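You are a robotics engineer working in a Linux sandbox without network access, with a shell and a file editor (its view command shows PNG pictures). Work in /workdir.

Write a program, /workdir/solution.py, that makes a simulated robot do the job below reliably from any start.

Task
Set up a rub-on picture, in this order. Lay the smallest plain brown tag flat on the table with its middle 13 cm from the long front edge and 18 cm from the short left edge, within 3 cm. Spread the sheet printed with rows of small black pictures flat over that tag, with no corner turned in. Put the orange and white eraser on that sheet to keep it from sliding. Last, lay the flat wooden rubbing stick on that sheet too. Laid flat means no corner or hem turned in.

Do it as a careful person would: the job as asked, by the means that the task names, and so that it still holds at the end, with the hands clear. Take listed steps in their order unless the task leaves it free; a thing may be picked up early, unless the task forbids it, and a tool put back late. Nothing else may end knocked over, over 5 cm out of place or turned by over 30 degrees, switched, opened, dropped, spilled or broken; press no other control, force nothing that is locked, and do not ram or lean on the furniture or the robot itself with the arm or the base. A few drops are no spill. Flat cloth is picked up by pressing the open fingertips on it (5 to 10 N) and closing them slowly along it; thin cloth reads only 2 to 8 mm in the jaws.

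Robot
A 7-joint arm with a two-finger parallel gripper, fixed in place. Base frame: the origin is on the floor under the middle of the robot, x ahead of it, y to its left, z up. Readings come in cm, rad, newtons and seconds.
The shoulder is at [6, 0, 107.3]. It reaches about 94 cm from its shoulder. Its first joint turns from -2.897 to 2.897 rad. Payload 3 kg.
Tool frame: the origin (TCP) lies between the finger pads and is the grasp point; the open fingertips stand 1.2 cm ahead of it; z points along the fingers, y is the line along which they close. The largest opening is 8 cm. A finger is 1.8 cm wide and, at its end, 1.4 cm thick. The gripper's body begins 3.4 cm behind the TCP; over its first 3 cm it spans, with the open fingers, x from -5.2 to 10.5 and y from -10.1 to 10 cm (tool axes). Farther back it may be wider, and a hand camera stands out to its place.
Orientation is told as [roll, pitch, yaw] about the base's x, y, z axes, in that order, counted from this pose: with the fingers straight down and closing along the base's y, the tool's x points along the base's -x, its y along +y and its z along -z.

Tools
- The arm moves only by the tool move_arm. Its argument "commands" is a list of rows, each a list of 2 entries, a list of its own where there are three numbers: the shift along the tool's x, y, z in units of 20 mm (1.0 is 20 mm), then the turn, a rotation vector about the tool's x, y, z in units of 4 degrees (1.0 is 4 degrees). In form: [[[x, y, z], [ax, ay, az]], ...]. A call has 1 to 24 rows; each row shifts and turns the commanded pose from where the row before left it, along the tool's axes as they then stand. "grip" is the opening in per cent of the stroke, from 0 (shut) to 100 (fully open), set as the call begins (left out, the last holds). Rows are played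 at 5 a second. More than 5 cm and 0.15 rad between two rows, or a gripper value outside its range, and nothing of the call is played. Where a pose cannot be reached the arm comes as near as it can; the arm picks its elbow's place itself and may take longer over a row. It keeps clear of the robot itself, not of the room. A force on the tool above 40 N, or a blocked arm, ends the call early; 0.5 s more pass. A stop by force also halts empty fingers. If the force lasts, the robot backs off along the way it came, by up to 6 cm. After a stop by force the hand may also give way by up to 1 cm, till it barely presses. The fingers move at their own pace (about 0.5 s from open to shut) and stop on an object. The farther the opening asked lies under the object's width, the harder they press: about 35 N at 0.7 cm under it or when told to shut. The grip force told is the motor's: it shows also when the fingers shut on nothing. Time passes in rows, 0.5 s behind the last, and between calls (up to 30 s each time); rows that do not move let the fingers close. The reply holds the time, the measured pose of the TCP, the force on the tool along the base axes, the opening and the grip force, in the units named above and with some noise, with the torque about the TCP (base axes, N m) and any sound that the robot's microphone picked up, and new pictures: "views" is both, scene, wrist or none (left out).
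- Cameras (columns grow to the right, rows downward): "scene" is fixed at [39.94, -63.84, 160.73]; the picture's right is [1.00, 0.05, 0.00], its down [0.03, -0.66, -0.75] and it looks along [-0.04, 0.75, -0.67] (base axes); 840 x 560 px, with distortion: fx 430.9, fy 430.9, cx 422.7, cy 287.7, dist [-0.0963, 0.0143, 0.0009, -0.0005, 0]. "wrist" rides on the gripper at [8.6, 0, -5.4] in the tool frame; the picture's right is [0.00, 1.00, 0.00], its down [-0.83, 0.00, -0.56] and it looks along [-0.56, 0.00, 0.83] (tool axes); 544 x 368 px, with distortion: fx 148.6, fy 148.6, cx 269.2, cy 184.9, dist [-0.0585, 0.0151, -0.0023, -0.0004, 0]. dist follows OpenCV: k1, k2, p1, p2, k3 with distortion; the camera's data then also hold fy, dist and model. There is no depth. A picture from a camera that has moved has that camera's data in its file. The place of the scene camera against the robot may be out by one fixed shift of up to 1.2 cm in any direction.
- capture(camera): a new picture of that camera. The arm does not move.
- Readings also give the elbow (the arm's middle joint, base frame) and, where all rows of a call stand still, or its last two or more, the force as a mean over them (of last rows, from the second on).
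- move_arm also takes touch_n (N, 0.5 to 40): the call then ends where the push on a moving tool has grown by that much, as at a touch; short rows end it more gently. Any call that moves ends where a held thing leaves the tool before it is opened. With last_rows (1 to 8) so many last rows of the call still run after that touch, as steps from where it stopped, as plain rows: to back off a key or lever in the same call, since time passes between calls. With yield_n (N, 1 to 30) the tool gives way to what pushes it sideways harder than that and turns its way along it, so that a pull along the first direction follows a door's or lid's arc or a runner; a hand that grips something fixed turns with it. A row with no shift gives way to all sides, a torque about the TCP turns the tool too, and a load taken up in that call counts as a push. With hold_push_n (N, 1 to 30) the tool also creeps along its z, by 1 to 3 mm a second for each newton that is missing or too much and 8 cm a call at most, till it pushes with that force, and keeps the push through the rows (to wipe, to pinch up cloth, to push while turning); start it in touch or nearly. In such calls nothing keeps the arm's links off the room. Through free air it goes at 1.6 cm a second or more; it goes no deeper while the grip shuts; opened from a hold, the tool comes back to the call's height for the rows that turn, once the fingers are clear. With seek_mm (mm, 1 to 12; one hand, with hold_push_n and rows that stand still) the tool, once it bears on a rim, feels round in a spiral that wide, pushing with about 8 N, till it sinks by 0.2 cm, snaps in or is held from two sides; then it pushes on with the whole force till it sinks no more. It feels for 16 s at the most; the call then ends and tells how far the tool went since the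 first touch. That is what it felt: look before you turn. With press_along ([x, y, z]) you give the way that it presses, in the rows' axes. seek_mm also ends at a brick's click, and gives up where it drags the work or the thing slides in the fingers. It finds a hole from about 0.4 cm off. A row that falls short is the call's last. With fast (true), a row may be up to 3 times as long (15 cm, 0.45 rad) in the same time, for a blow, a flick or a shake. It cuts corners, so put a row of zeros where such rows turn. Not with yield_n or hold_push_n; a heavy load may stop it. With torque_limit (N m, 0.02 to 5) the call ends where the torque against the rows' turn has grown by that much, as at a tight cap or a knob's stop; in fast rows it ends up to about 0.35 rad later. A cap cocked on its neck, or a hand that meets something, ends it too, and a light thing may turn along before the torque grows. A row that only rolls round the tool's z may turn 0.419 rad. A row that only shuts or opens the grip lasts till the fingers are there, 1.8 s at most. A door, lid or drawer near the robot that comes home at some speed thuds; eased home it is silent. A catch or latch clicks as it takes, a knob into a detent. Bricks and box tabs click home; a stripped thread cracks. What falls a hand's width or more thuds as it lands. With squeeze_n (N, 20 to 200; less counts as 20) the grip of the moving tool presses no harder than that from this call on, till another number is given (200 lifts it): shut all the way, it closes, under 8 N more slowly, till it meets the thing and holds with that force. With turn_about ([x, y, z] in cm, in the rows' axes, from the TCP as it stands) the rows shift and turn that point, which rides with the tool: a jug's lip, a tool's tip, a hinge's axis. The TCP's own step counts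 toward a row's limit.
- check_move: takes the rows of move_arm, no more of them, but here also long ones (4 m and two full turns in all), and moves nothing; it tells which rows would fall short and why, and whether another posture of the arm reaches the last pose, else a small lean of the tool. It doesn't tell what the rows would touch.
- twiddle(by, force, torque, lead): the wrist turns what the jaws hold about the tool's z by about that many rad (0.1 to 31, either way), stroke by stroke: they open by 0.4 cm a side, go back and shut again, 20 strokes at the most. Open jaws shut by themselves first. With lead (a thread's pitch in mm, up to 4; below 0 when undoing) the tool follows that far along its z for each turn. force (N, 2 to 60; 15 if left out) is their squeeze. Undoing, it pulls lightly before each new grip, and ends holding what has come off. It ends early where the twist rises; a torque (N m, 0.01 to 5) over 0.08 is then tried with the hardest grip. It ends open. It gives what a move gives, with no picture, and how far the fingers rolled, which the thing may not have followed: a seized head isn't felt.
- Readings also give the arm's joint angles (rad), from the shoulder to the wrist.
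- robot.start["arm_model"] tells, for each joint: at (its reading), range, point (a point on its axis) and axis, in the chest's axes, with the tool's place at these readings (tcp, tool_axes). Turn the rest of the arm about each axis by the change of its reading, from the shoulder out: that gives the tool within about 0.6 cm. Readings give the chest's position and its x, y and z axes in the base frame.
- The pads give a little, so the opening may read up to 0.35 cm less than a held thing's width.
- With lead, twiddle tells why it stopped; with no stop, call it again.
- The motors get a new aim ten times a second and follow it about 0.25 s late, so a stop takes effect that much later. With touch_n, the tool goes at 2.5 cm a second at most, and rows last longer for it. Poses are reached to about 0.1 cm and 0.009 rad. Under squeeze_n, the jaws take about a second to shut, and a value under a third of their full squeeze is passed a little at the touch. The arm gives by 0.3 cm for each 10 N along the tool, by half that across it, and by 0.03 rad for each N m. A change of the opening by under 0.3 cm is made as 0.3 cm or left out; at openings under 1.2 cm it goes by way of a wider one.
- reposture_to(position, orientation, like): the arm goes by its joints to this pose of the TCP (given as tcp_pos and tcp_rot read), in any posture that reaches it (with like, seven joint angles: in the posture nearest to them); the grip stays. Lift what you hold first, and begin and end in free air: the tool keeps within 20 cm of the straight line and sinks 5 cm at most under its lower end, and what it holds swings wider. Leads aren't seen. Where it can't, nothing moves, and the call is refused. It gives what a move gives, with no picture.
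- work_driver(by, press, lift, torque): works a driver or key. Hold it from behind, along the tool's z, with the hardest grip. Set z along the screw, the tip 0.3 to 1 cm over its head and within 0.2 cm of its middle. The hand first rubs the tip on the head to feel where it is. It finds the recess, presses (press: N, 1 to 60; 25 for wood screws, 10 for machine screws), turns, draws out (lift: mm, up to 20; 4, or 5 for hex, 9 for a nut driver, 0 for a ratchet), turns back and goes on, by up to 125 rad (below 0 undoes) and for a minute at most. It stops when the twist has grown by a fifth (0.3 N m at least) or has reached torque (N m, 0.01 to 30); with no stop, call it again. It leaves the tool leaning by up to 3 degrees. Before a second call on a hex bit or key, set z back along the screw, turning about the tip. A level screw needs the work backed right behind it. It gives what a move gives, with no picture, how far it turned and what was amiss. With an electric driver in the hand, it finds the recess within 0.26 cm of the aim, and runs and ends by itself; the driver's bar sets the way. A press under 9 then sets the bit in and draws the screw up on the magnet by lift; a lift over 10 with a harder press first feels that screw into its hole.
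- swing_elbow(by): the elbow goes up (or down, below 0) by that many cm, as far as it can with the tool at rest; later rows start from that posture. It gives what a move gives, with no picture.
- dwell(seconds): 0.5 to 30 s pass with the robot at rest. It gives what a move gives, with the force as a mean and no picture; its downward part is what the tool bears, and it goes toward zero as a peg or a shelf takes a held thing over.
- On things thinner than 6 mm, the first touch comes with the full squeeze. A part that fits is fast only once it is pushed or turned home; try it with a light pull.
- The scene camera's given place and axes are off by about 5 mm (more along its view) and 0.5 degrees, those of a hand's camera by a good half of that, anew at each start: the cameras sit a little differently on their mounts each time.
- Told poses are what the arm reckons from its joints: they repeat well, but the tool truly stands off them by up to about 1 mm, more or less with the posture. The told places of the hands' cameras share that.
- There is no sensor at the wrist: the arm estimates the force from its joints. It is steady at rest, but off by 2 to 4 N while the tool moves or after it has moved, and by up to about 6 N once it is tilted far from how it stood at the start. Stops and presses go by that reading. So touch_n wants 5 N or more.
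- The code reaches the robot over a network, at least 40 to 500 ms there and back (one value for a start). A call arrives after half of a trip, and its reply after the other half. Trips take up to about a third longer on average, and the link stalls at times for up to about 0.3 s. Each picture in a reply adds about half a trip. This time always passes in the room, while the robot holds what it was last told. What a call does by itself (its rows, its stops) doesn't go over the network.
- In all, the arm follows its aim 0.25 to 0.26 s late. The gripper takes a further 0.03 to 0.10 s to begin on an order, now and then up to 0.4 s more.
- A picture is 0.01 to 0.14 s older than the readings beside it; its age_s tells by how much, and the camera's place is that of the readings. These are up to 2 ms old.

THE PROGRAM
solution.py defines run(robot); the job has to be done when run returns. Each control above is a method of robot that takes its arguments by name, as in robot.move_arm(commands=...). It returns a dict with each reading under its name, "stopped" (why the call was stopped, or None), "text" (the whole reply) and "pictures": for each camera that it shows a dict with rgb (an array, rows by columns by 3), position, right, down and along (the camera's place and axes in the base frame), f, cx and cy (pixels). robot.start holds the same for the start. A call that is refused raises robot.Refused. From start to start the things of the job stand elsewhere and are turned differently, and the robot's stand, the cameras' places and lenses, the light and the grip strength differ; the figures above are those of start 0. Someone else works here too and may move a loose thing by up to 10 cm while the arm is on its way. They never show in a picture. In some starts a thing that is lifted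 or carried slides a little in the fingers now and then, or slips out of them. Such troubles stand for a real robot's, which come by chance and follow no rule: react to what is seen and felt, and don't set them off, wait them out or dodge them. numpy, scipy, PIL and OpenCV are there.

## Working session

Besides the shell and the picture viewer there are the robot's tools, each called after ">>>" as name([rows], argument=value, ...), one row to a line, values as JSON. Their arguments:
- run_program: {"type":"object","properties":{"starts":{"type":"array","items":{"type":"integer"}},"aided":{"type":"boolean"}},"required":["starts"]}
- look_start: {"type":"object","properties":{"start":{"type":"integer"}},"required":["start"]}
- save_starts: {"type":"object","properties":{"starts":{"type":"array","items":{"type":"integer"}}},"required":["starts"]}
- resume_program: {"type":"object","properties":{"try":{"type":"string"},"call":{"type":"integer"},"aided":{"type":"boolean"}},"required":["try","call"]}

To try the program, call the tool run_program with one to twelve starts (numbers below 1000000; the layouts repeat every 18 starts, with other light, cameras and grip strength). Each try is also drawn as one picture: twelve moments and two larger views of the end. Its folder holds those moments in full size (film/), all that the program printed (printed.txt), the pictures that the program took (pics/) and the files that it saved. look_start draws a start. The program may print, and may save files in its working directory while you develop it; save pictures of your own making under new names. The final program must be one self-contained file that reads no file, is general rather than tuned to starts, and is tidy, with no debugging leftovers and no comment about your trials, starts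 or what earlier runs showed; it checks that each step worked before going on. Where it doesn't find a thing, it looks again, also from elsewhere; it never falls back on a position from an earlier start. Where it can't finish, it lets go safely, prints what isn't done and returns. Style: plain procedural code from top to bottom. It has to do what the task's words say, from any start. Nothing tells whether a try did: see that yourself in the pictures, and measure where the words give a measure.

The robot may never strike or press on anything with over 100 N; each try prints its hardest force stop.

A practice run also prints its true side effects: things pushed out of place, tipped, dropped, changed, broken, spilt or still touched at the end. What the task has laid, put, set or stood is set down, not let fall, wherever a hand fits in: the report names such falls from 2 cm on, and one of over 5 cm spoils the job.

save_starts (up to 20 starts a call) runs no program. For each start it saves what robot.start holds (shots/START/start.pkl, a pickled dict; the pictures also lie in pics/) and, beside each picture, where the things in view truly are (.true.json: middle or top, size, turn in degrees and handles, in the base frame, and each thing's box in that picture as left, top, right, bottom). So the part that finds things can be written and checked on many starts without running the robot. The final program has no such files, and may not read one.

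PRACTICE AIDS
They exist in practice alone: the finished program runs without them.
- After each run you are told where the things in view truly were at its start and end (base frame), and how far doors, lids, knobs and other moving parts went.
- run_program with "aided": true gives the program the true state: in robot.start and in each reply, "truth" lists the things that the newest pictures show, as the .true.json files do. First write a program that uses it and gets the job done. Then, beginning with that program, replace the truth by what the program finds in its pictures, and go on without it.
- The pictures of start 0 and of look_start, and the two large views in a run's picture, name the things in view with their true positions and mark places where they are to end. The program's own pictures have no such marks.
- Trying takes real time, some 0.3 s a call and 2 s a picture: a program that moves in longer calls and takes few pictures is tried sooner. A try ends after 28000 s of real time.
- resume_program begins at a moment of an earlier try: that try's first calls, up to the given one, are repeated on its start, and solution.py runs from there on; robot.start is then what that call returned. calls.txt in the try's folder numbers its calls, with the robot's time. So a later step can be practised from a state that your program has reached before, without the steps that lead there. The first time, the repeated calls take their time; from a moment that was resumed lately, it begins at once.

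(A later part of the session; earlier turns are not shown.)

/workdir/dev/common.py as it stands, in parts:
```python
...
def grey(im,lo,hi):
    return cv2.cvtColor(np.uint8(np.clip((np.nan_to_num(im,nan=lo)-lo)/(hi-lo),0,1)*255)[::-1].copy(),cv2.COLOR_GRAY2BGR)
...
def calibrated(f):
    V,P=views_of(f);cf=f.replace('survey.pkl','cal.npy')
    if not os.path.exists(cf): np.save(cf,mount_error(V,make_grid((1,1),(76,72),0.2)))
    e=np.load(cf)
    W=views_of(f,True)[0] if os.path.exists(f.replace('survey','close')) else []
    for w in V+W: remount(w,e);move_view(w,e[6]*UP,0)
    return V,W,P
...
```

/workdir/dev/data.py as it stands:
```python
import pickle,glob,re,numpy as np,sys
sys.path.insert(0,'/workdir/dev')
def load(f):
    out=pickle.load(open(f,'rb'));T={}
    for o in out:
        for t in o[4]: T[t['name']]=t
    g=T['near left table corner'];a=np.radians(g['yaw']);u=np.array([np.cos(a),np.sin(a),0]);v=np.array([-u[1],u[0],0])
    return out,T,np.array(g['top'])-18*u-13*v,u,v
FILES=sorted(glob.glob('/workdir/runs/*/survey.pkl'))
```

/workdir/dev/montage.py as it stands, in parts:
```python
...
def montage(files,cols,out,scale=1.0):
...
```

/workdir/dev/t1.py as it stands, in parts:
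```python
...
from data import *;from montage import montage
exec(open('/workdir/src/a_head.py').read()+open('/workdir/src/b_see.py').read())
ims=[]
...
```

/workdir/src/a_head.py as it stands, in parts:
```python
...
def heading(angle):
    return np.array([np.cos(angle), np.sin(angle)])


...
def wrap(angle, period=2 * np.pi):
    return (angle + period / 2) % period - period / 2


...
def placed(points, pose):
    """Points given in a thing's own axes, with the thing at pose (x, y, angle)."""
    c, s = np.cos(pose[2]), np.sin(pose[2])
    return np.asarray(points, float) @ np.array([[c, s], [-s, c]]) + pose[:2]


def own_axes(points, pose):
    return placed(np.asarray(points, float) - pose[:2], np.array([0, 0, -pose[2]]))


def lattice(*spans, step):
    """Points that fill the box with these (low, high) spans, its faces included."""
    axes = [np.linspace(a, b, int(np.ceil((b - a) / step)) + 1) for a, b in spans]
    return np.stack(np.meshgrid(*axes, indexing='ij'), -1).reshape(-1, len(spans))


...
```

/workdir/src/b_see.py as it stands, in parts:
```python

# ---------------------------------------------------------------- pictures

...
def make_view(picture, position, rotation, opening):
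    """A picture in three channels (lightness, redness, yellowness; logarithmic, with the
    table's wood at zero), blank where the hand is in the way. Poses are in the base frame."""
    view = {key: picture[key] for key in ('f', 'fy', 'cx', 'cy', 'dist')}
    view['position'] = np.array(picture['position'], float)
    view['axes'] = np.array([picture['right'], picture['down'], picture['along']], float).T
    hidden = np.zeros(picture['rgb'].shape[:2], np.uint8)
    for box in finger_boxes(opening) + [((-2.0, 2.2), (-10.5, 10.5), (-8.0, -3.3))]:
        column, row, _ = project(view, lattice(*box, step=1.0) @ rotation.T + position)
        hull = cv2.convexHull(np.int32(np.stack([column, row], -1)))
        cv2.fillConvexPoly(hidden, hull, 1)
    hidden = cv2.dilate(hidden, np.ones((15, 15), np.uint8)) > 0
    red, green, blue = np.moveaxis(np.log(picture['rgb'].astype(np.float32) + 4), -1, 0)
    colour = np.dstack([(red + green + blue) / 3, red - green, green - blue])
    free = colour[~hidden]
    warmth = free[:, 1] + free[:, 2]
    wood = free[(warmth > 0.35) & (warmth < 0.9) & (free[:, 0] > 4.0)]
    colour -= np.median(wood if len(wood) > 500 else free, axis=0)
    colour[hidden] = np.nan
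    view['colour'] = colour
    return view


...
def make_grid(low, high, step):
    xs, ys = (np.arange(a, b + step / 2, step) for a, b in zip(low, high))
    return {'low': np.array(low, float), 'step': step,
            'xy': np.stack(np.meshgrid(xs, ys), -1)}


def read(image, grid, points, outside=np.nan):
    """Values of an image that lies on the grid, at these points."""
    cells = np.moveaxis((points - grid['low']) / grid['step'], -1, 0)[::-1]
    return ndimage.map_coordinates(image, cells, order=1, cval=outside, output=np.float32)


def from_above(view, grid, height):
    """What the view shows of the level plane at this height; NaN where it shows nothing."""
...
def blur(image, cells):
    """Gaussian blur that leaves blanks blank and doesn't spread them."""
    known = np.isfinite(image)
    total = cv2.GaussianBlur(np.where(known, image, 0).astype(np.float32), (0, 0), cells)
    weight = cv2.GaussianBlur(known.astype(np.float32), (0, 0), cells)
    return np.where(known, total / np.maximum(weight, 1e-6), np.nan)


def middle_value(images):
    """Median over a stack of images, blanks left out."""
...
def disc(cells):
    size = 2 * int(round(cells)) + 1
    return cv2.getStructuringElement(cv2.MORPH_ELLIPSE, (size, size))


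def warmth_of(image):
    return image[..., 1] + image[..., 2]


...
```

View /workdir/dev/m.png

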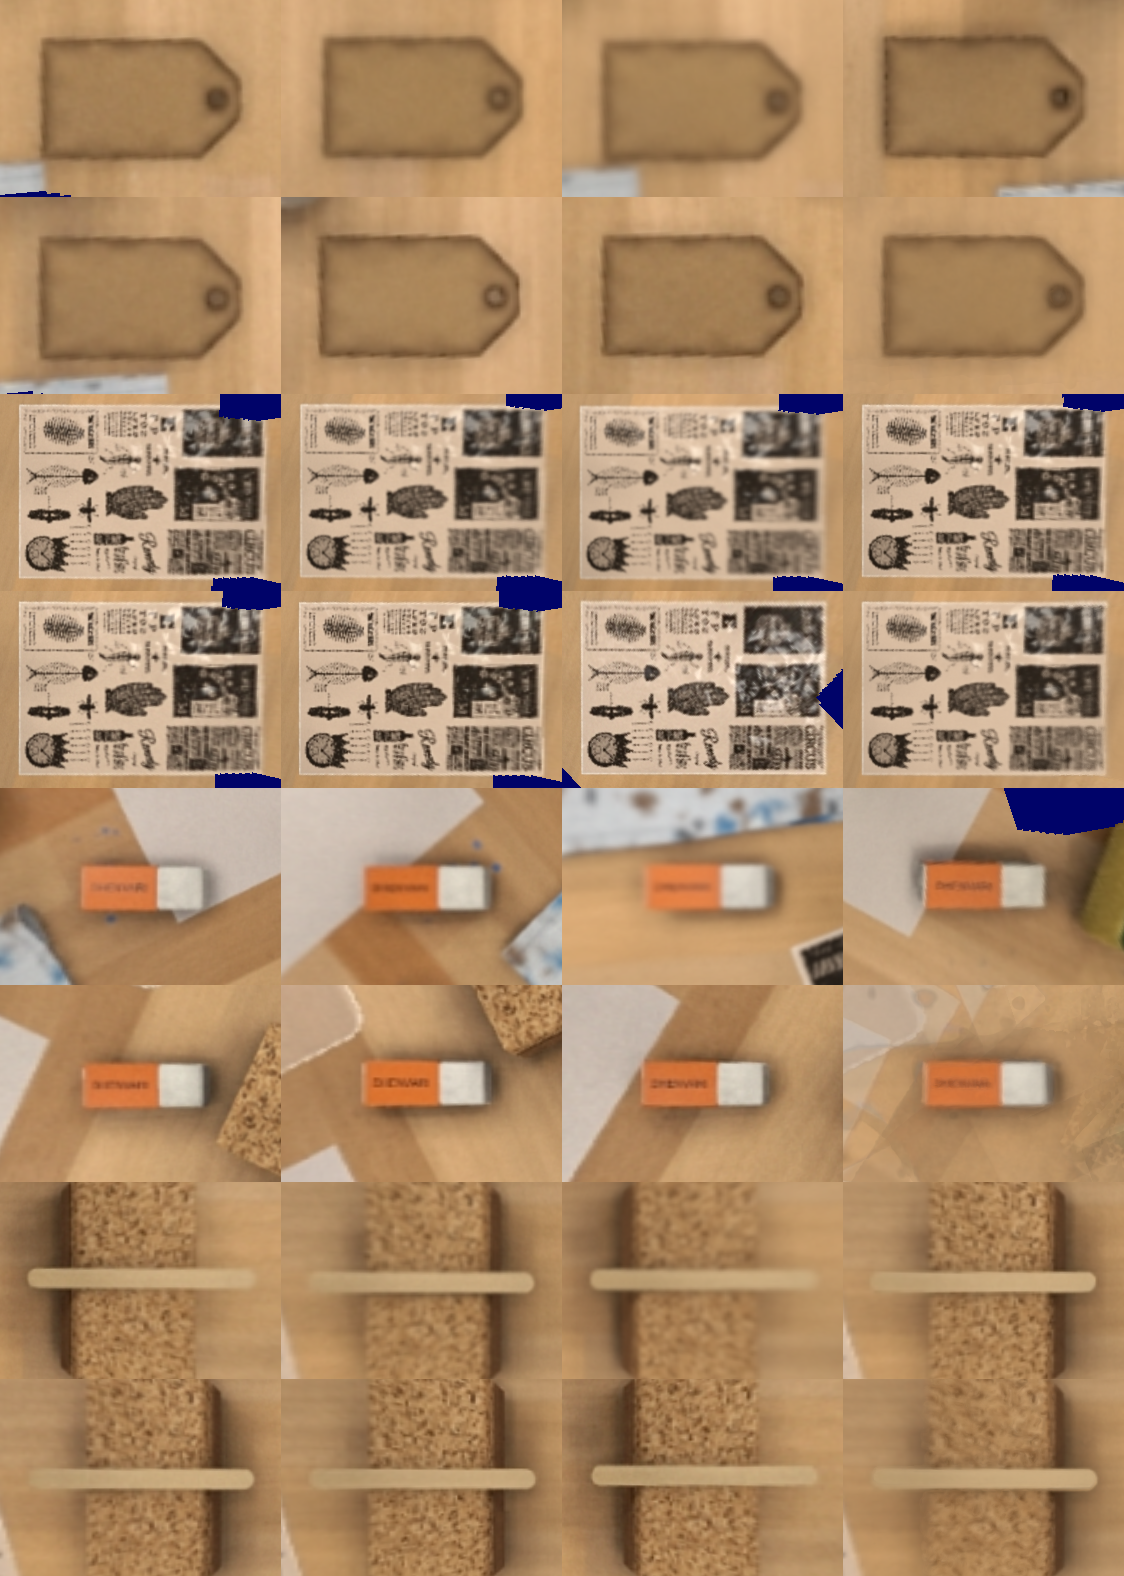

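```bash
cd /workdir; cat > dev/t5.py <<'E'
exec(open('/workdir/dev/common.py').read())
np.set_printoptions(precision=2,suppress=True,linewidth=200)
R={'tag':('tag',.3,(-3.5,2),(-2,2)),'tagline':('tag',.3,(-4,2),(2.85,2.95)),'paper':('sheet',0,(-1,1),(-3.2,-2.8)),'border':('sheet',0,(-9,9),(7.1,7.25)),'black':('sheet',0,(4,9),(-1,1)),'outside':('sheet',0,(-9,9),(7.9,8.5)),
'orange':('eraser',1.2,(-2.5,.4),(-.8,.8)),'white':('eraser',1.2,(1.2,2.7),(-.8,.8)),'stick':('stick',3.2,(-5,5),(-.2,.2)),'cork':('stick',3,(-2,2),(1,3))}
D={k:[] for k in R}
for f in FILES:
    V,W,P=calibrated(f)
    for w in V[4:]+W:
        for n,(k,h,xs,ys) in R.items():
            if k not in w['truth']: continue
            g=make_grid((xs[0],ys[0]),(xs[1],ys[1]),.1);g['xy']=placed(g['xy'],w['truth'][k])
            im=from_above(w,g,h).reshape(-1,3)
            if np.isfinite(im).all(): D[n].append(np.median(im,0))
for n,d in D.items():
    d=np.array(d);print(n.ljust(8),len(d),*[np.percentile(d[:,c],[2,15,50,85,98]) for c in range(3)])
E
python dev/t5.py
```

```text
tag      102 [-0.23 -0.18 -0.15 -0.12 -0.05] [0.   0.   0.01 0.01 0.02] [0.04 0.05 0.06 0.07 0.07]
tagline  103 [-0.63 -0.5  -0.26 -0.01  0.14] [-0.18  0.    0.03  0.06  0.08] [-0.26 -0.01  0.04  0.08  0.13]
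paper    64 [0.18 0.2  0.24 0.27 0.31] [-0.12 -0.11 -0.1  -0.1  -0.09] [-0.23 -0.21 -0.19 -0.19 -0.18]
border   13 [0.19 0.19 0.23 0.24 0.28] [-0.11 -0.1  -0.09 -0.09 -0.09] [-0.2  -0.19 -0.17 -0.17 -0.16]
black    75 [-1.05 -0.9  -0.81 -0.66 -0.4 ] [-0.13 -0.1  -0.07 -0.06 -0.03] [-0.24 -0.2  -0.17 -0.14 -0.11]
outside  13 [-0.01  0.    0.01  0.04  0.07] [0.   0.01 0.01 0.01 0.01] [0.01 0.01 0.02 0.03 0.03]
orange   97 [-0.39 -0.35 -0.25 -0.11  0.05] [0.15 0.27 0.35 0.39 0.4 ] [-0.08  0.09  0.29  0.43  0.5 ]
white    99 [0.22 0.25 0.28 0.33 0.36] [-0.2  -0.19 -0.19 -0.18 -0.16] [-0.28 -0.27 -0.26 -0.25 -0.24]
stick    55 [-0.13  0.01  0.06  0.1   0.16] [-0.08 -0.07 -0.06 -0.06 -0.02] [-0.06 -0.05 -0.04 -0.03 -0.  ]
cork     64 [-0.26 -0.24 -0.21 -0.18 -0.14] [0.04 0.04 0.05 0.05 0.06] [0.06 0.07 0.08 0.08 0.09]
```

```bash
cd /workdir; cat > dev/t6.py <<'E'
exec(open('/workdir/dev/common.py').read())
np.set_printoptions(precision=2,suppress=True,linewidth=220)
def stats(rgb):
    r,g,b=np.moveaxis(np.log(rgb[:270].astype(np.float32)+4),-1,0);c=np.dstack([(r+g+b)/3,r-g,g-b]).reshape(-1,3);w=c[:,1]+c[:,2]
    m=np.median(c[(w>.35)&(w<.9)&(c[:,0]>4)],0)
    r,g,b=np.log(rgb[335:,60:480].astype(np.float32)+4).mean((0,1))
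    return m[0],m[1],m[2],r-b
for f in FILES[4:]:
    out=pickle.load(open(f,'rb'))+pickle.load(open(f.replace('survey','close'),'rb'))
    s=np.array([stats(o[0]['rgb']) for o in out]);print(f[-22:-11]);print(s[:,1]+s[:,2]);
    if f==FILES[4]: print(s.T)
for i in range(18):
    print(i,np.array(stats(pickle.load(open(f'/workdir/shots/{i}/start.pkl','rb'))['pictures']['wrist']['rgb'])))
E
python dev/t6.py
```

```text
010_start19
[0.57 0.55 0.56 0.57 0.57 0.55 0.55 0.55 0.58 0.56 0.58 0.57 0.56 0.57 0.59 0.58 0.59 0.56 0.58 0.58]
[[4.97 5.12 4.99 5.01 4.96 5.12 4.97 5.04 4.91 5.07 4.93 4.92 5.09 4.97 4.87 4.94 4.86 5.03 4.92 4.91]
 [0.24 0.24 0.24 0.24 0.24 0.24 0.24 0.24 0.25 0.24 0.25 0.25 0.24 0.25 0.25 0.25 0.25 0.24 0.25 0.25]
 [0.32 0.31 0.32 0.32 0.32 0.31 0.31 0.31 0.33 0.32 0.33 0.32 0.32 0.32 0.34 0.33 0.34 0.32 0.33 0.33]
 [0.14 0.09 0.1  0.1  0.09 0.08 0.09 0.08 0.08 0.09 0.07 0.08 0.09 0.14 0.13 0.16 0.18 0.14 0.15 0.09]]
010_start21
[0.45 0.46 0.46 0.46 0.47 0.46 0.45 0.45 0.47 0.45 0.46 0.46 0.46 0.47 0.47 0.48 0.48 0.46 0.46 0.45]
010_start22
[0.47 0.48 0.48 0.48 0.5  0.48 0.48 0.48 0.49 0.48 0.49 0.48 0.49 0.51 0.53 0.51 0.51 0.48 0.48 0.49]
010_start26
[0.48 0.49 0.49 0.5  0.5  0.49 0.49 0.49 0.5  0.49 0.5  0.49 0.49 0.48 0.47 0.51 0.52 0.49 0.5  0.5 ]
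010_start30
[0.5  0.51 0.51 0.52 0.53 0.51 0.51 0.51 0.52 0.52 0.52 0.52 0.52 0.53 0.54 0.53 0.55 0.51 0.52 0.54]
010_start32
[0.51 0.53 0.52 0.53 0.54 0.52 0.52 0.52 0.54 0.53 0.54 0.53 0.53 0.55 0.55 0.54 0.55 0.53 0.54 0.56]
010_start33
[0.55 0.57 0.56 0.56 0.56 0.55 0.55 0.55 0.57 0.56 0.57 0.56 0.56 0.56 0.57 0.57 0.59 0.58 0.57 0.57]
010_start34
[0.53 0.54 0.54 0.54 0.54 0.53 0.53 0.53 0.55 0.54 0.54 0.54 0.54 0.54 0.56 0.55 0.56 0.54 0.54 0.54]
0 [5.14 0.22 0.29 0.05]
1 [4.89 0.19 0.28 0.02]
2 [5.13 0.28 0.34 0.19]
3 [5.12 0.22 0.33 0.12]
4 [5.05 0.22 0.31 0.1 ]
5 [5.13 0.24 0.28 0.07]
6 [5.09 0.23 0.28 0.07]
7 [5.07 0.23 0.3  0.06]
8 [5.   0.22 0.28 0.07]
9 [4.97 0.26 0.36 0.17]
10 [5.03 0.23 0.3  0.07]
11 [ 4.98  0.18  0.25 -0.04]
12 [ 4.99  0.17  0.23 -0.07]
13 [5.1  0.22 0.3  0.08]
14 [5.08 0.25 0.36 0.15]
15 [4.97 0.22 0.29 0.05]
16 [4.91 0.28 0.35 0.18]
17 [5.17 0.27 0.29 0.1 ]
```

```bash
cd /workdir; python - <<'E'
s=open('src/b_see.py').read()
s=s.replace("""    free = colour[~hidden]
    warmth = free[:, 1] + free[:, 2]
    wood = free[(warmth > 0.35) & (warmth < 0.9) & (free[:, 0] > 4.0)]
    colour -= np.median(wood if len(wood) > 500 else free, axis=0)
""","""    warmth = warmth_of(colour) - np.median(warmth_of(colour[hidden]))
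    wood = ~hidden & (warmth > 0.3) & (warmth < 0.7) & (colour[..., 0] > 4.0)
    grey_hand = np.median(colour[hidden], axis=0)
    colour -= np.median(colour[wood], axis=0) if wood.sum() > 500 else grey_hand + (0, 0.2, 0.25)
""")
open('src/b_see.py','w').write(s)
E
cat > src/d_find.py <<'E'

# ---------------------------------------------------------------- finding the things

def ramp(values, zero, one):
    return np.clip((values - zero) / (one - zero), 0, 1)


def box_points(length, width, step, middle=0.0):
    return lattice((middle - length / 2, middle + length / 2), (-width / 2, width / 2), step=step)


def rim_points(corners, step=0.25):
    corners = np.asarray(corners, float)
    return np.vstack([np.linspace(a, b, int(np.linalg.norm(b - a) / step) + 1, endpoint=False)
                      for a, b in zip(corners, np.roll(corners, -1, axis=0))])


def box_rim(length, width, middle=0.0):
    return rim_points(np.array([[1, 1], [-1, 1], [-1, -1], [1, -1]]) * (length / 2, width / 2) + (middle, 0))


def cues(name, image, step):
    """Maps (0 to 1) of what tells the thing from its surroundings."""
    light, red, yellow = np.moveaxis(blur(image, 0.6), -1, 0)
    if name == 'tag':
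        filled = cv2.morphologyEx(np.nan_to_num(light, nan=0.0), cv2.MORPH_CLOSE, disc(0.7 / step))
        return [np.tanh((filled - light) / 0.2),
                np.exp(-((red - 0.02) / 0.07) ** 2 - ((yellow - 0.06) / 0.1) ** 2)]
    if name == 'sheet':
        spread = np.sqrt(np.maximum(blur(light ** 2, 1 / step) - blur(light, 1 / step) ** 2, 0))
        return [ramp(red + yellow, -0.05, -0.24), ramp(spread, 0.08, 0.2)]
    if name == 'eraser':
        return [ramp(red, 0.08, 0.28), ramp(red + yellow, -0.15, -0.4) * ramp(light, -0.3, 0.1)]
    return [np.exp(-((red + 0.065) / 0.045) ** 2 - ((yellow + 0.04) / 0.07) ** 2) * ramp(light, -0.5, -0.2)]


def pattern(name):
    """The thing's look in its own axes, as parts: (points, number of the cue, weight)."""
    length, width, _ = SIZE[name]
    if name == 'tag':
        outline = rim_points([(-4.9, -2.9), (2.95, -2.9), (4.9, -0.95), (4.9, 0.95), (2.95, 2.9), (-4.9, 2.9)])
        eyelet = 0.4 * heading(np.arange(12) * np.pi / 6).T + (3.8, 0)
        face = box_points(6.4, 4.0, 0.5, middle=-0.8)
        return [(np.vstack([outline, eyelet, eyelet]), 0, 1.0), (face, 0, -1.0), (face, 1, 0.4)]
    if name == 'sheet':
        inside = np.vstack([box_rim(length - d, width - d) for d in (0.3, 0.7, 1.6)])
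        outside = np.vstack([box_rim(length + d, width + d) for d in (0.3, 0.7, 1.6)])
        return [(inside, 0, 0.6), (outside, 0, -0.6), (box_points(length - 3, width - 3, 0.7), 1, 0.5)]
    if name == 'eraser':
        around = np.vstack([box_rim(3.8 + d, width + d, middle=-1.1) for d in (0.5, 1.2)])
        return [(box_points(3.6, 2.0, 0.25, middle=-1.1), 0, 0.8), (around, 0, -0.8),
                (box_points(1.8, 1.8, 0.25, middle=2.0), 1, 0.3)]
    around = np.vstack([box_rim(length + d, width + d) for d in (0.5, 1.0)])
    ends = np.vstack([box_points(1.2, 0.6, 0.2, middle=side * (length / 2 + 0.8)) for side in (-1, 1)])
    return [(box_points(length - 0.2, 0.6, 0.2), 0, 1.2), (around, 0, -1.0), (ends, 0, -0.2)]


def likeness(parts, maps, grid, pose, least_seen):
    score = 0.0
    for points, cue, weight in parts:
        values = read(maps[cue], grid, placed(points, pose))
        seen = np.isfinite(values)
        score += weight * values[seen].sum() / max(seen.sum(), least_seen * len(points) if weight > 0 else 1)
    return score


def best_match(parts, maps, grid, allowed, angles, least_seen):
    """The pose with the greatest likeness whose middle lies on an allowed cell, and that likeness."""
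    reach = int(max(np.linalg.norm(points, axis=1).max() for points, _, _ in parts) / grid['step']) + 1
    known = np.float32(np.isfinite(maps[0]))
    filled = [np.float32(np.nan_to_num(image)) for image in maps]
    peaks = []
    for angle in angles:
        score = np.where(allowed, 0.0, -9.0)
        for points, cue, weight in parts:
            kernel = np.zeros((2 * reach + 1, 2 * reach + 1), np.float32)
            cells = np.int32(np.round(placed(points, np.array([0, 0, angle])) / grid['step'])) + reach
            np.add.at(kernel, (cells[:, 1], cells[:, 0]), 1 / len(points))
            total, seen = (cv2.filter2D(image, -1, kernel, borderType=cv2.BORDER_CONSTANT)
                           for image in (filled[cue], known))
            score += weight * total / np.maximum(seen, least_seen if weight > 0 else 0.01)
        cell = np.unravel_index(np.argmax(score), score.shape)
        peaks.append((score[cell], *grid['xy'][cell], angle))
    fits = [optimize.minimize(lambda pose: -likeness(parts, maps, grid, pose, least_seen), peak[1:],
                              method='Nelder-Mead',
                              options={'initial_simplex': peak[1:] + np.diag([0.3, 0.3, 0.04, 0])[:, :3],
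                                       'xatol': 0.005, 'fatol': 0.001, 'maxfev': 150})
            for peak in np.array(sorted(peaks, reverse=True)[:3])]
    fit = min(fits, key=lambda fit: fit.fun)
    return fit.x, -fit.fun


def find(name, views, middle, radius, bases=(0.0,), hidden_by=None, least_seen=0.7):
    """Looks for the thing within the radius, lying at one of the base heights.

    Gives its pose, the height that it lies on and its likeness."""
    length, _, thickness = SIZE[name]
    step = 0.3 if name == 'sheet' else 0.2
    span = radius + 0.65 * length + 1
    grid = make_grid(np.maximum(np.subtract(middle, span), 0.3), np.add(middle, span), step)
    allowed = np.linalg.norm(grid['xy'] - middle, axis=-1) <= radius
    angles = np.radians(np.arange(0, 180, 4) if name in ('sheet', 'stick') else np.arange(0, 360, 8))
    results = []
    for base in bases:
        maps = middle_value([cues(name, from_above(view, grid, base + thickness), step) for view in views])
        if hidden_by is not None:
            maps[:, inside(grid['xy'], 'sheet', hidden_by, 0.4)] = np.nan
        pose, score = best_match(pattern(name), maps, grid, allowed, angles, least_seen)
        results.append({'pose': pose, 'base': base, 'score': score})
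    return max(results, key=lambda result: result['score'])


def inside(points, name, pose, margin=0.0):
    """Which points lie within the thing's outline, grown by the margin."""
    return (np.abs(own_axes(points, pose)) < np.array(SIZE[name][:2]) / 2 + margin).all(-1)

E
cat > dev/t7.py <<'E'
exec(open('/workdir/dev/common.py').read())
np.set_printoptions(precision=2,suppress=True,linewidth=220)
def err(k,r,p):
    d=own_axes(r['pose'][:2],p);return '%s s%.2f b%.1f (%5.2f %5.2f %5.1f)'%(k,r['score'],r['base'],d[0],d[1],np.degrees(wrap(r['pose'][2]-p[2],np.pi if k in('sheet','stick') else 2*np.pi)))
if __name__=='__main__':
  for f in FILES:
    V,W,P=calibrated(f);s=f[-22:-11]
    for k in SIZE:
        t=time.time()
        r=find(k,V[4:],(36,34),42,bases=(0,1,2,3,4) if k=='stick' else (0,));s+=' | '+err(k,r,P[k])+' %.0fs'%(time.time()-t)
    print(s,flush=True)
E
python dev/t7.py
```

```text
009_start11 | tag s0.73 b0.0 (-0.11  0.05  -0.3) 5s | sheet s0.87 b0.0 ( 0.02  0.07  -0.0) 2s | eraser s0.86 b0.0 ( 0.28  0.26  -0.0) 3s | stick s0.98 b3.0 (-0.07  0.07  -0.0) 31s
009_start13 | tag s0.99 b0.0 ( 0.11 -0.19  -0.3) 4s | sheet s0.89 b0.0 ( 0.12 -0.04  -0.0) 2s | eraser s0.88 b0.0 ( 0.15  0.10   0.9) 3s | stick s1.00 b3.0 ( 0.05  0.20  -0.0) 28s
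/009_start5 | tag s0.78 b0.0 ( 0.74  0.04  -1.4) 5s | sheet s0.83 b0.0 ( 0.58 -0.04  -0.3) 2s | eraser s0.76 b0.0 ( 0.66  0.02   1.1) 3s | stick s1.04 b3.0 (-0.00  0.60  -0.0) 28s
/009_start7 | tag s0.92 b0.0 (-0.10 -0.03  -0.2) 4s | sheet s0.90 b0.0 ( 0.01  0.09  -0.2) 2s | eraser s0.92 b0.0 (-0.01 -0.05   1.1) 3s | stick s1.05 b3.0 (-0.07 -0.07   0.0) 29s
010_start19 | tag s0.99 b0.0 (-0.06 -0.16   0.7) 5s | sheet s0.89 b0.0 ( 0.04 -0.07  -0.1) 2s | eraser s0.90 b0.0 ( 0.11 -0.20   7.7) 3s | stick s1.08 b3.0 ( 0.06 -0.00   0.0) 29s
010_start21 | tag s0.92 b0.0 (-0.12 -0.02  -0.4) 5s | sheet s0.89 b0.0 ( 0.04  0.02  -0.2) 3s | eraser s0.88 b0.0 (-2.21 -0.21 179.0) 3s | stick s0.98 b3.0 ( 0.02  0.03  -1.1) 29s
010_start22 | tag s0.73 b0.0 (17.70 -18.69 -90.0) 5s | sheet s0.85 b0.0 (-0.09 -0.04  -0.1) 4s | eraser s0.88 b0.0 ( 0.08 -0.06   0.1) 3s | stick s0.96 b3.0 ( 0.03 -0.07  -0.0) 28s
010_start26 | tag s1.07 b0.0 ( 0.11  0.01  -0.0) 5s | sheet s0.91 b0.0 ( 0.03  0.06  -0.1) 2s | eraser s0.92 b0.0 (-2.04  0.09 -178.0) 3s | stick s1.03 b3.0 (-0.07 -0.07   0.0) 28s
010_start30 | tag s0.99 b0.0 (-0.17 -0.31   0.0) 5s | sheet s0.91 b0.0 (-0.16 -0.10  -0.1) 2s | eraser s0.84 b0.0 ( 0.19 -0.25   5.8) 3s | stick s1.05 b3.0 ( 0.13 -0.13  -0.0) 28s
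010_start32 | tag s1.02 b0.0 (-0.13 -0.08  -0.0) 5s | sheet s0.91 b0.0 (-0.08  0.04  -0.0) 2s | eraser s0.90 b0.0 ( 0.11 -0.19   2.5) 3s | stick s1.04 b3.0 ( 0.06 -0.00  -0.0) 26s
010_start33 | tag s1.09 b0.0 (-0.20 -0.10  -0.0) 4s | sheet s0.90 b0.0 (-0.02  0.03   0.1) 2s | eraser s0.82 b0.0 (-0.01 -0.18   0.7) 3s | stick s1.04 b3.0 ( 0.00  0.00  -0.0) 24s
010_start34 | tag s1.06 b0.0 (-0.20 -0.12   0.7) 4s | sheet s0.90 b0.0 (-0.04  0.03  -0.0) 2s | eraser s0.90 b0.0 (-0.04 -0.21   3.7) 3s | stick s1.04 b3.0 ( 0.09 -0.07   0.0) 22s
```

```bash
cd /workdir; cat > dev/t8.py <<'E'
exec(open('/workdir/dev/common.py').read())
ims=[]
for f in (FILES[6],FILES[0]):
    V,W,P=calibrated(f)
    g=make_grid((0,0),(76,72),0.2)
    I=[from_above(w,g,.3) for w in V[4:]]
    m=middle_value([cues('tag',i,.2) for i in I])
    ims+=[grey(m[0],0,1),grey(m[1],0,1),grey(middle_value(I)[...,0],-.5,.2)]
    m=middle_value([cues('stick',from_above(w,g,3.2),.2) for w in V[4:]]);ims.append(grey(m[0],0,1))
montage(ims,4,'/workdir/dev/m.png',1.0)
E
python dev/t8.py
```

```text
(no output)
```

View /workdir/dev/m.png

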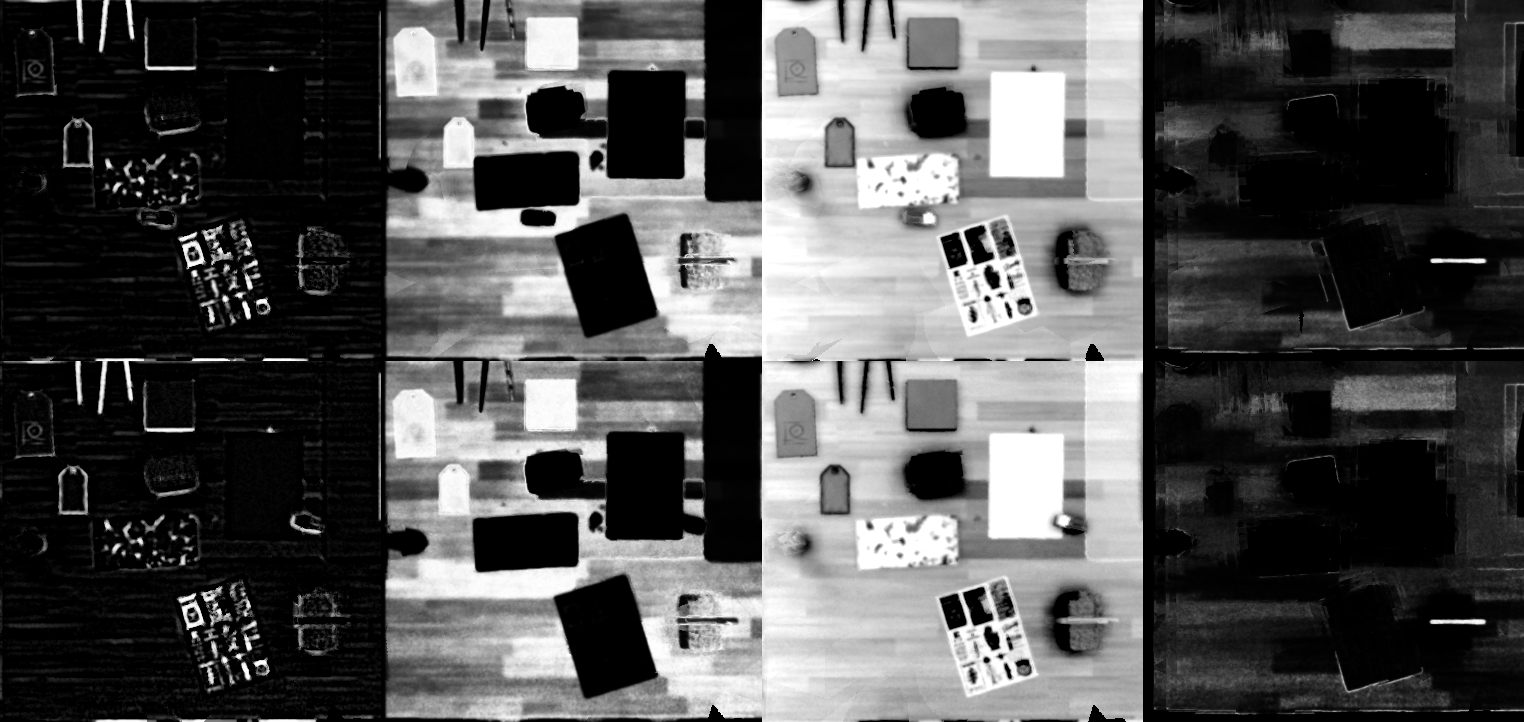

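```bash
cd /workdir; python - <<'E'
s=open('src/d_find.py').read()
a=s.index("def cues(");b=s.index("def inside(")
s=s[:a]+'''def cues(name, image, step):
    """Maps (0 to 1) of what tells the thing from its surroundings."""
    light, red, yellow = np.moveaxis(blur(image, 0.6), -1, 0)
    if name == 'tag':
        line, patch = (cv2.morphologyEx(np.nan_to_num(light), cv2.MORPH_CLOSE, disc(radius / step)) - light
                       for radius in (0.7, 3.6))
        brown = np.exp(-((red - 0.02) / 0.08) ** 2 - ((yellow - 0.06) / 0.12) ** 2)
        return [np.tanh(line / 0.15), brown * ramp(patch, 0.04, 0.14)]
    if name == 'sheet':
        spread = np.sqrt(np.maximum(blur(light ** 2, 1 / step) - blur(light, 1 / step) ** 2, 0))
        return [ramp(red + yellow, -0.05, -0.24), ramp(spread, 0.08, 0.2)]
    if name == 'eraser':
        return [ramp(red, 0.08, 0.28), ramp(red + yellow, -0.25, -0.45) * ramp(light, -0.05, 0.28)]
    return [np.exp(-((red + 0.065) / 0.045) ** 2 - ((yellow + 0.04) / 0.07) ** 2) * ramp(light, -0.5, -0.2)]


def tag_rim(grown):
    end, side, cut = 5 + grown, 3 + grown, 2 + 0.6 * grown
    return rim_points([(-end, -side), (end - cut, -side), (end, cut - side),
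                       (end, side - cut), (end - cut, side), (-end, side)])


def pattern(name):
    """The thing's look in its own axes, as parts: (points, number of the cue, weight)."""
    length, width, _ = SIZE[name]
    if name == 'tag':
        eyelet = 0.4 * heading(np.arange(24) * np.pi / 12).T + (3.8, 0)
        face = box_points(6.4, 4.0, 0.5, middle=-0.8)
        return [(np.vstack([tag_rim(-0.15), eyelet]), 0, 0.8), (face, 0, -0.8),
                (np.vstack([face, tag_rim(-0.6)]), 1, 0.6), (tag_rim(0.7), 1, -0.6)]
    if name == 'sheet':
        within, around = (np.vstack([box_rim(length + side * d, width + side * d) for d in (0.3, 0.7, 1.6)])
                          for side in (-1, 1))
        return [(within, 0, 0.6), (around, 0, -0.6), (box_points(length - 3, width - 3, 0.7), 1, 0.6)]
    if name == 'eraser':
        around = np.vstack([box_rim(3.8 + d, width + d, middle=-1.1) for d in (0.5, 1.2)])
        return [(box_points(3.6, 2.0, 0.25, middle=-1.1), 0, 0.8), (around, 0, -0.8),
                (box_points(1.8, 1.8, 0.25, middle=2.0), 1, 0.4), (box_rim(3.0, 3.0, middle=2.0), 1, -0.4)]
    around = np.vstack([box_rim(length + d, width + d) for d in (0.5, 1.0)])
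    ends = np.vstack([box_points(1.2, 0.6, 0.2, middle=side * (length / 2 + 0.8)) for side in (-1, 1)])
    return [(box_points(length - 0.2, 0.6, 0.2), 0, 1.2), (around, 0, -1.0), (ends, 0, -0.2)]


def likeness(parts, maps, grid, pose, least_seen):
    """How well the maps show the pattern at this pose: about 1 for the thing itself."""
    score = 0.0
    for points, cue, weight in parts:
        values = read(maps[cue], grid, placed(points, pose))
        seen = np.isfinite(values)
        score += weight * values[seen].sum() / max(seen.sum(), least_seen * len(points) if weight > 0 else 1)
    return score


def rough_matches(parts, maps, grid, allowed, angles):
    """The few most promising poses whose middles lie on allowed cells."""
    step = 2 * grid['step']
    reach = int(max(np.linalg.norm(points, axis=1).max() for points, _, _ in parts) / step) + 1
    coarse = [cv2.GaussianBlur(np.float32(np.nan_to_num(image)), (0, 0), 0.8)[::2, ::2] for image in maps]
    peaks = []
    for angle in angles:
        kernels = np.zeros((len(maps), 2 * reach + 1, 2 * reach + 1), np.float32)
        for points, cue, weight in parts:
            cells = np.int32(np.round(placed(points, np.array([0, 0, angle])) / step)) + reach
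            np.add.at(kernels[cue], (cells[:, 1], cells[:, 0]), weight / len(points))
        score = sum(cv2.filter2D(image, -1, kernel, borderType=cv2.BORDER_CONSTANT)
                    for image, kernel in zip(coarse, kernels))
        score = np.where(allowed[::2, ::2], score, -9)
        tops = score == cv2.dilate(score, np.ones((5, 5), np.uint8))
        order = np.argsort(-score[tops])[:3]
        peaks += [(value, *xy, angle) for value, xy in zip(score[tops][order], grid['xy'][::2, ::2][tops][order])]
    chosen = []
    for peak in np.array(sorted(peaks, reverse=True))[:, 1:]:
        if len(chosen) < 5 and all(np.linalg.norm(peak[:2] - other[:2]) > 1.5 or abs(wrap(peak[2] - other[2])) > 0.35
                                   for other in chosen):
            chosen.append(peak)
    return chosen


def find(name, views, middle, radius, bases=(0.0,), hidden_by=None, least_seen=0.7):
    """Looks for the thing within the radius, lying at one of the base heights.

    Gives the best match: its pose, the height that it lies on and its likeness."""
    length, _, thickness = SIZE[name]
    step = 0.25 if name == 'sheet' else 0.2
    span = radius + 0.65 * length + 1
    grid = make_grid(np.maximum(np.subtract(middle, span), 0.5), np.add(middle, span), step)
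    allowed = np.linalg.norm(grid['xy'] - middle, axis=-1) <= radius
    angles = np.radians(np.arange(0, 180, 4) if name in ('sheet', 'stick') else np.arange(0, 360, 9))
    parts, results = pattern(name), []
    for base in bases:
        maps = middle_value([cues(name, from_above(view, grid, base + thickness), step) for view in views])
        if hidden_by is not None:
            maps[:, inside(grid['xy'], 'sheet', hidden_by, 0.4)] = np.nan
        for guess in rough_matches(parts, maps, grid, allowed, angles):
            fit = optimize.minimize(lambda pose: -likeness(parts, maps, grid, pose, least_seen), guess,
                                    method='Nelder-Mead',
                                    options={'initial_simplex': guess + np.diag([0.3, 0.3, 0.05, 0])[:, :3],
                                             'xatol': 0.005, 'fatol': 0.001, 'maxfev': 120})
            results.append({'pose': fit.x, 'base': base, 'score': -fit.fun})
    state['all'] = results
    return max(results, key=lambda result: result['score'])


'''+s[b:]
open('src/d_find.py','w').write(s)
s=open('dev/t7.py').read()
s=s.replace("""+' %.0fs'%(time.time()-t)""","""+' %.0fs'%(time.time()-t)+' 2nd %.2f'%max([x['score'] for x in state['all'] if np.linalg.norm(x['pose'][:2]-P[k][:2])>(8 if k=='sheet' else 4)]+[0])""")
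open('dev/t7.py','w').write(s)
E
python dev/t7.py
```

```text
009_start11 | tag s0.90 b0.0 (-0.17 -0.02  -0.4) 1s 2nd 0.00 | sheet s0.96 b0.0 ( 0.02  0.07   0.0) 1s 2nd 0.00 | eraser s0.83 b0.0 ( 0.23  0.22  -1.0) 1s 2nd 0.60 | stick s0.98 b3.0 (-0.07  0.07   0.0) 3s 2nd 0.28
009_start13 | tag s1.08 b0.0 ( 0.13 -0.14  -0.6) 1s 2nd 0.00 | sheet s1.00 b0.0 ( 0.12 -0.04   0.0) 1s 2nd 0.00 | eraser s0.85 b0.0 ( 0.07  0.05  -1.0) 1s 2nd 0.60 | stick s1.00 b3.0 ( 0.05  0.20  -0.0) 3s 2nd 0.00
/009_start5 | tag s0.95 b0.0 ( 0.71  0.04  -1.5) 1s 2nd 0.00 | sheet s0.92 b0.0 ( 0.59 -0.05  -0.2) 1s 2nd 0.00 | eraser s0.71 b0.0 ( 0.65  0.03   0.8) 1s 2nd 0.62 | stick s1.04 b3.0 ( 0.00  0.60  -0.0) 3s 2nd 0.00
/009_start7 | tag s1.11 b0.0 (-0.08 -0.01  -0.1) 1s 2nd 0.00 | sheet s1.01 b0.0 ( 0.02  0.08  -0.2) 1s 2nd 0.00 | eraser s0.93 b0.0 (-0.03 -0.05   1.2) 1s 2nd 0.62 | stick s1.05 b3.0 (-0.07 -0.07   0.0) 3s 2nd 0.00
010_start19 | tag s1.13 b0.0 (-0.04 -0.15   0.0) 1s 2nd 0.00 | sheet s1.00 b0.0 ( 0.04 -0.07  -0.1) 0s 2nd 0.00 | eraser s0.86 b0.0 ( 0.10 -0.20   7.7) 0s 2nd 0.00 | stick s1.08 b3.0 ( 0.06 -0.00   0.0) 2s 2nd 0.28
010_start21 | tag s1.12 b0.0 (-0.17 -0.05  -0.0) 1s 2nd 0.00 | sheet s0.99 b0.0 ( 0.05  0.02  -0.2) 1s 2nd 0.00 | eraser s0.86 b0.0 ( 0.14 -0.16   2.5) 1s 2nd 0.59 | stick s0.98 b3.0 ( 0.02  0.03  -1.1) 2s 2nd 0.00
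010_start22 | tag s0.96 b0.0 (-0.14 -0.19   0.1) 1s 2nd 0.00 | sheet s0.94 b0.0 (-0.09 -0.04  -0.1) 1s 2nd 0.00 | eraser s0.87 b0.0 ( 0.04 -0.05   0.7) 1s 2nd 0.59 | stick s0.96 b3.0 ( 0.03 -0.07  -0.0) 2s 2nd 0.25
010_start26 | tag s1.11 b0.0 ( 0.06  0.01  -0.6) 1s 2nd 0.47 | sheet s1.02 b0.0 ( 0.03  0.06  -0.1) 1s 2nd 0.00 | eraser s0.87 b0.0 ( 0.27  0.08  -1.4) 0s 2nd 0.60 | stick s1.03 b3.0 (-0.07 -0.07   0.0) 2s 2nd 0.00
010_start30 | tag s1.11 b0.0 (-0.13 -0.26   0.1) 1s 2nd 0.00 | sheet s1.02 b0.0 (-0.16 -0.11  -0.1) 1s 2nd 0.00 | eraser s0.82 b0.0 ( 0.17 -0.24   6.7) 1s 2nd 0.59 | stick s1.05 b3.0 ( 0.13 -0.13  -0.0) 2s 2nd 0.31
010_start32 | tag s1.16 b0.0 (-0.14 -0.13   0.0) 1s 2nd 0.00 | sheet s1.03 b0.0 (-0.08  0.04  -0.0) 1s 2nd 0.00 | eraser s0.89 b0.0 ( 0.10 -0.19   2.5) 1s 2nd 0.60 | stick s1.04 b3.0 ( 0.05 -0.00   0.0) 3s 2nd 0.26
010_start33 | tag s1.16 b0.0 (-0.17 -0.07  -0.2) 1s 2nd 0.00 | sheet s1.01 b0.0 (-0.01  0.02   0.1) 1s 2nd 0.00 | eraser s0.82 b0.0 (-0.03 -0.27   4.1) 0s 2nd 0.57 | stick s1.04 b3.0 ( 0.00 -0.00   0.0) 2s 2nd 0.30
010_start34 | tag s1.17 b0.0 (-0.22 -0.11   0.6) 1s 2nd 0.00 | sheet s1.01 b0.0 (-0.05  0.02  -0.1) 1s 2nd 0.00 | eraser s0.92 b0.0 (-0.04 -0.22   3.7) 1s 2nd 0.58 | stick s1.04 b3.0 ( 0.13 -0.07  -0.0) 3s 2nd 0.19
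```

```bash
cd /workdir; sed -i 's/ramp(red, 0.08, 0.28)/ramp(red, 0.14, 0.3)/' src/d_find.py; cat > dev/t9.py <<'E'
exec(open('/workdir/dev/common.py').read())
np.set_printoptions(precision=2,suppress=True,linewidth=220)
H={'tag':0,'sheet':0,'eraser':0,'stick':3}
rng=np.random.default_rng(0)
for k in sys.argv[1:]:
    rows=[];neg=[]
    for f in FILES[3:]:
        V,W,P=calibrated(f)
        for i,w in enumerate(V[4:]+W):
            p=w['truth'].get(k)
            if p is None: continue
            g=make_grid((-SIZE[k][0]/2,-SIZE[k][1]/2),(SIZE[k][0]/2,SIZE[k][1]/2),.25);g['xy']=placed(g['xy'],p)
            vis=np.isfinite(from_above(w,g,H[k]+SIZE[k][2])[...,0]).mean()
            if vis<.7: continue
            r=find(k,[w],p[:2]+rng.uniform(-3,3,2),12,bases=(H[k],));d=own_axes(r['pose'][:2],p)
            ang=np.degrees(wrap(r['pose'][2]-p[2],np.pi if k in('sheet','stick') else 2*np.pi))
            ob=np.linalg.norm(w['position'][:2]-p[:2])/(w['position'][2]-H[k])
            rows.append((r['score'],d[0],d[1],ang,i>=9,ob))
            if r['score']<.7 or np.hypot(*d)>.6 or abs(ang)>10: print('  ',f[-22:-11],i,w['name'] if i>=9 else '',np.array(rows[-1]),round(vis,2))
        for i,w in enumerate(V[4:]+W[::2]):
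            c=np.clip(w['position'][:2]+rng.uniform(-10,10,2),3,70)
            if np.linalg.norm(c-P[k][:2])>12+SIZE[k][0]*.7: 
                r=find(k,[w],c,12,bases=(0,));neg.append((r['score'],*r['pose'][:2]))
    rows=np.array(rows)
    for c in(0,1):
        q=rows[(rows[:,4]==c)&(rows[:,5]<1.2)];print(k,'close' if c else 'far',len(q),'score',np.percentile(q[:,0],[0,10,50]),'x',np.percentile(q[:,1],[0,50,100]),'y',np.percentile(q[:,2],[0,50,100]),'a',np.percentile(q[:,3],[0,50,100]))
    print(k,'neg',len(neg),np.array(sorted(neg,reverse=True)[:4]).round(2).tolist())
E
python dev/t9.py tag sheet > /tmp/o1 2>&1 & python dev/t9.py eraser stick > /tmp/o2 2>&1; wait; cat /tmp/o1 /tmp/o2
```

```text
   010_start30 0  [ 1.16 -0.28 -0.67  0.56  0.    1.67] 1.0
   010_start30 8  [ 1.16 -0.34 -0.51  0.11  0.    1.11] 1.0
   010_start32 6  [ 0.55 -0.14  0.07 -0.    0.    0.79] 1.0
tag far 56 score [0.55 0.99 1.12] x [-0.47 -0.07  0.25] y [-0.51 -0.05  0.23] a [-0.92 -0.    0.87]
tag close 8 score [1.03 1.06 1.11] x [-0.14  0.01  0.07] y [-0.2  -0.05  0.06] a [-0.34 -0.02  0.78]
tag neg 76 [[0.56, 39.13, 27.5], [0.54, 42.04, 38.09], [0.53, 35.3, 15.52], [0.51, 39.27, 27.28]]
sheet far 20 score [0.96 0.97 1.01] x [-0.15  0.03  0.2 ] y [-0.14  0.03  0.18] a [-0.21 -0.02  0.28]
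sheet close 16 score [0.97 1.03 1.08] x [-0.14  0.03  0.15] y [-0.01  0.09  0.16] a [-0.55 -0.22  0.04]
sheet neg 58 [[0.66, 22.03, 74.79], [0.62, 29.45, 33.7], [0.62, 21.95, 73.82], [0.59, 29.15, 38.49]]
   010_start19 0  [ 0.5   0.19 -0.07  5.05  0.    0.85] 1.0
   010_start19 6  [ 0.51 -0.33 -0.98 25.25  0.    1.62] 1.0
   010_start19 7  [ 0.72  0.03 -0.54 17.56  0.    1.14] 1.0
   010_start21 0  [  0.63   0.15   0.97 -15.48   0.     0.94] 1.0
   010_start21 6  [ 0.56  0.5  -1.   21.57  0.    1.55] 1.0
   010_start26 4  [ 0.4   0.37 -0.42  3.92  0.    1.38] 1.0
   010_start26 8  [  0.83   0.25   0.65 -10.25   0.     1.05] 0.78
   010_start30 7  [ 0.73  0.25 -1.16 23.79  0.    1.36] 1.0
   010_start30 11 wooden rubbing stick [ 0.53  0.22  0.21 -3.26  1.    0.87] 1.0
   010_start30 12 wooden rubbing stick [ 0.52  0.22  0.29 -5.47  1.    1.26] 1.0
   010_start32 7  [ 0.61  0.43 -1.05 20.45  0.    1.37] 1.0
   010_start32 11 wooden rubbing stick [  0.66   0.14   0.92 -15.43   1.     0.86] 1.0
   010_start32 12 wooden rubbing stick [ 0.61  0.26  1.42 -3.98  1.    1.26] 0.75
   010_start33 5  [ 0.75 -0.1  -0.82 15.69  0.    1.2 ] 1.0
   010_start33 7  [ 0.79 -0.   -1.4  21.22  0.    1.31] 1.0
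   010_start34 0  [ 0.84 -0.26 -0.61  9.21  0.    1.14] 1.0
eraser far 44 score [0.5  0.77 0.89] x [-0.26  0.1   0.37] y [-0.61 -0.06  0.97] a [-15.48   1.4   17.56]
eraser close 20 score [0.53 0.8  0.97] x [-0.14  0.05  0.22] y [-0.25 -0.02  0.92] a [-15.43   0.31   2.65]
eraser neg 90 [[0.27, 8.33, 32.53], [0.27, 20.13, 41.37], [0.26, 9.6, 33.13], [0.26, 8.31, 32.56]]
   010_start19 13 rub-on transfer sheet [ 0.63  0.07  0.04 -1.65  1.    1.77] 0.83
   010_start26 13 rub-on transfer sheet [ 0.67 -0.2  -0.08 -0.52  1.    1.73] 0.89
   010_start32 13 rub-on transfer sheet [ 0.66  0.   -0.04 -0.41  1.    1.7 ] 0.94
stick far 18 score [0.87 0.95 1.  ] x [-0.07  0.07  0.24] y [-0.13 -0.07  0.11] a [-1.06 -0.    0.  ]
stick close 19 score [0.87 0.93 1.06] x [-0.24  0.03  0.25] y [-0.2  -0.02  0.17] a [-1.12 -0.    0.16]
stick neg 80 [[0.29, 0.71, 49.93], [0.29, 46.15, 5.89], [0.28, 44.04, 28.21], [0.27, 33.59, 41.65]]
```

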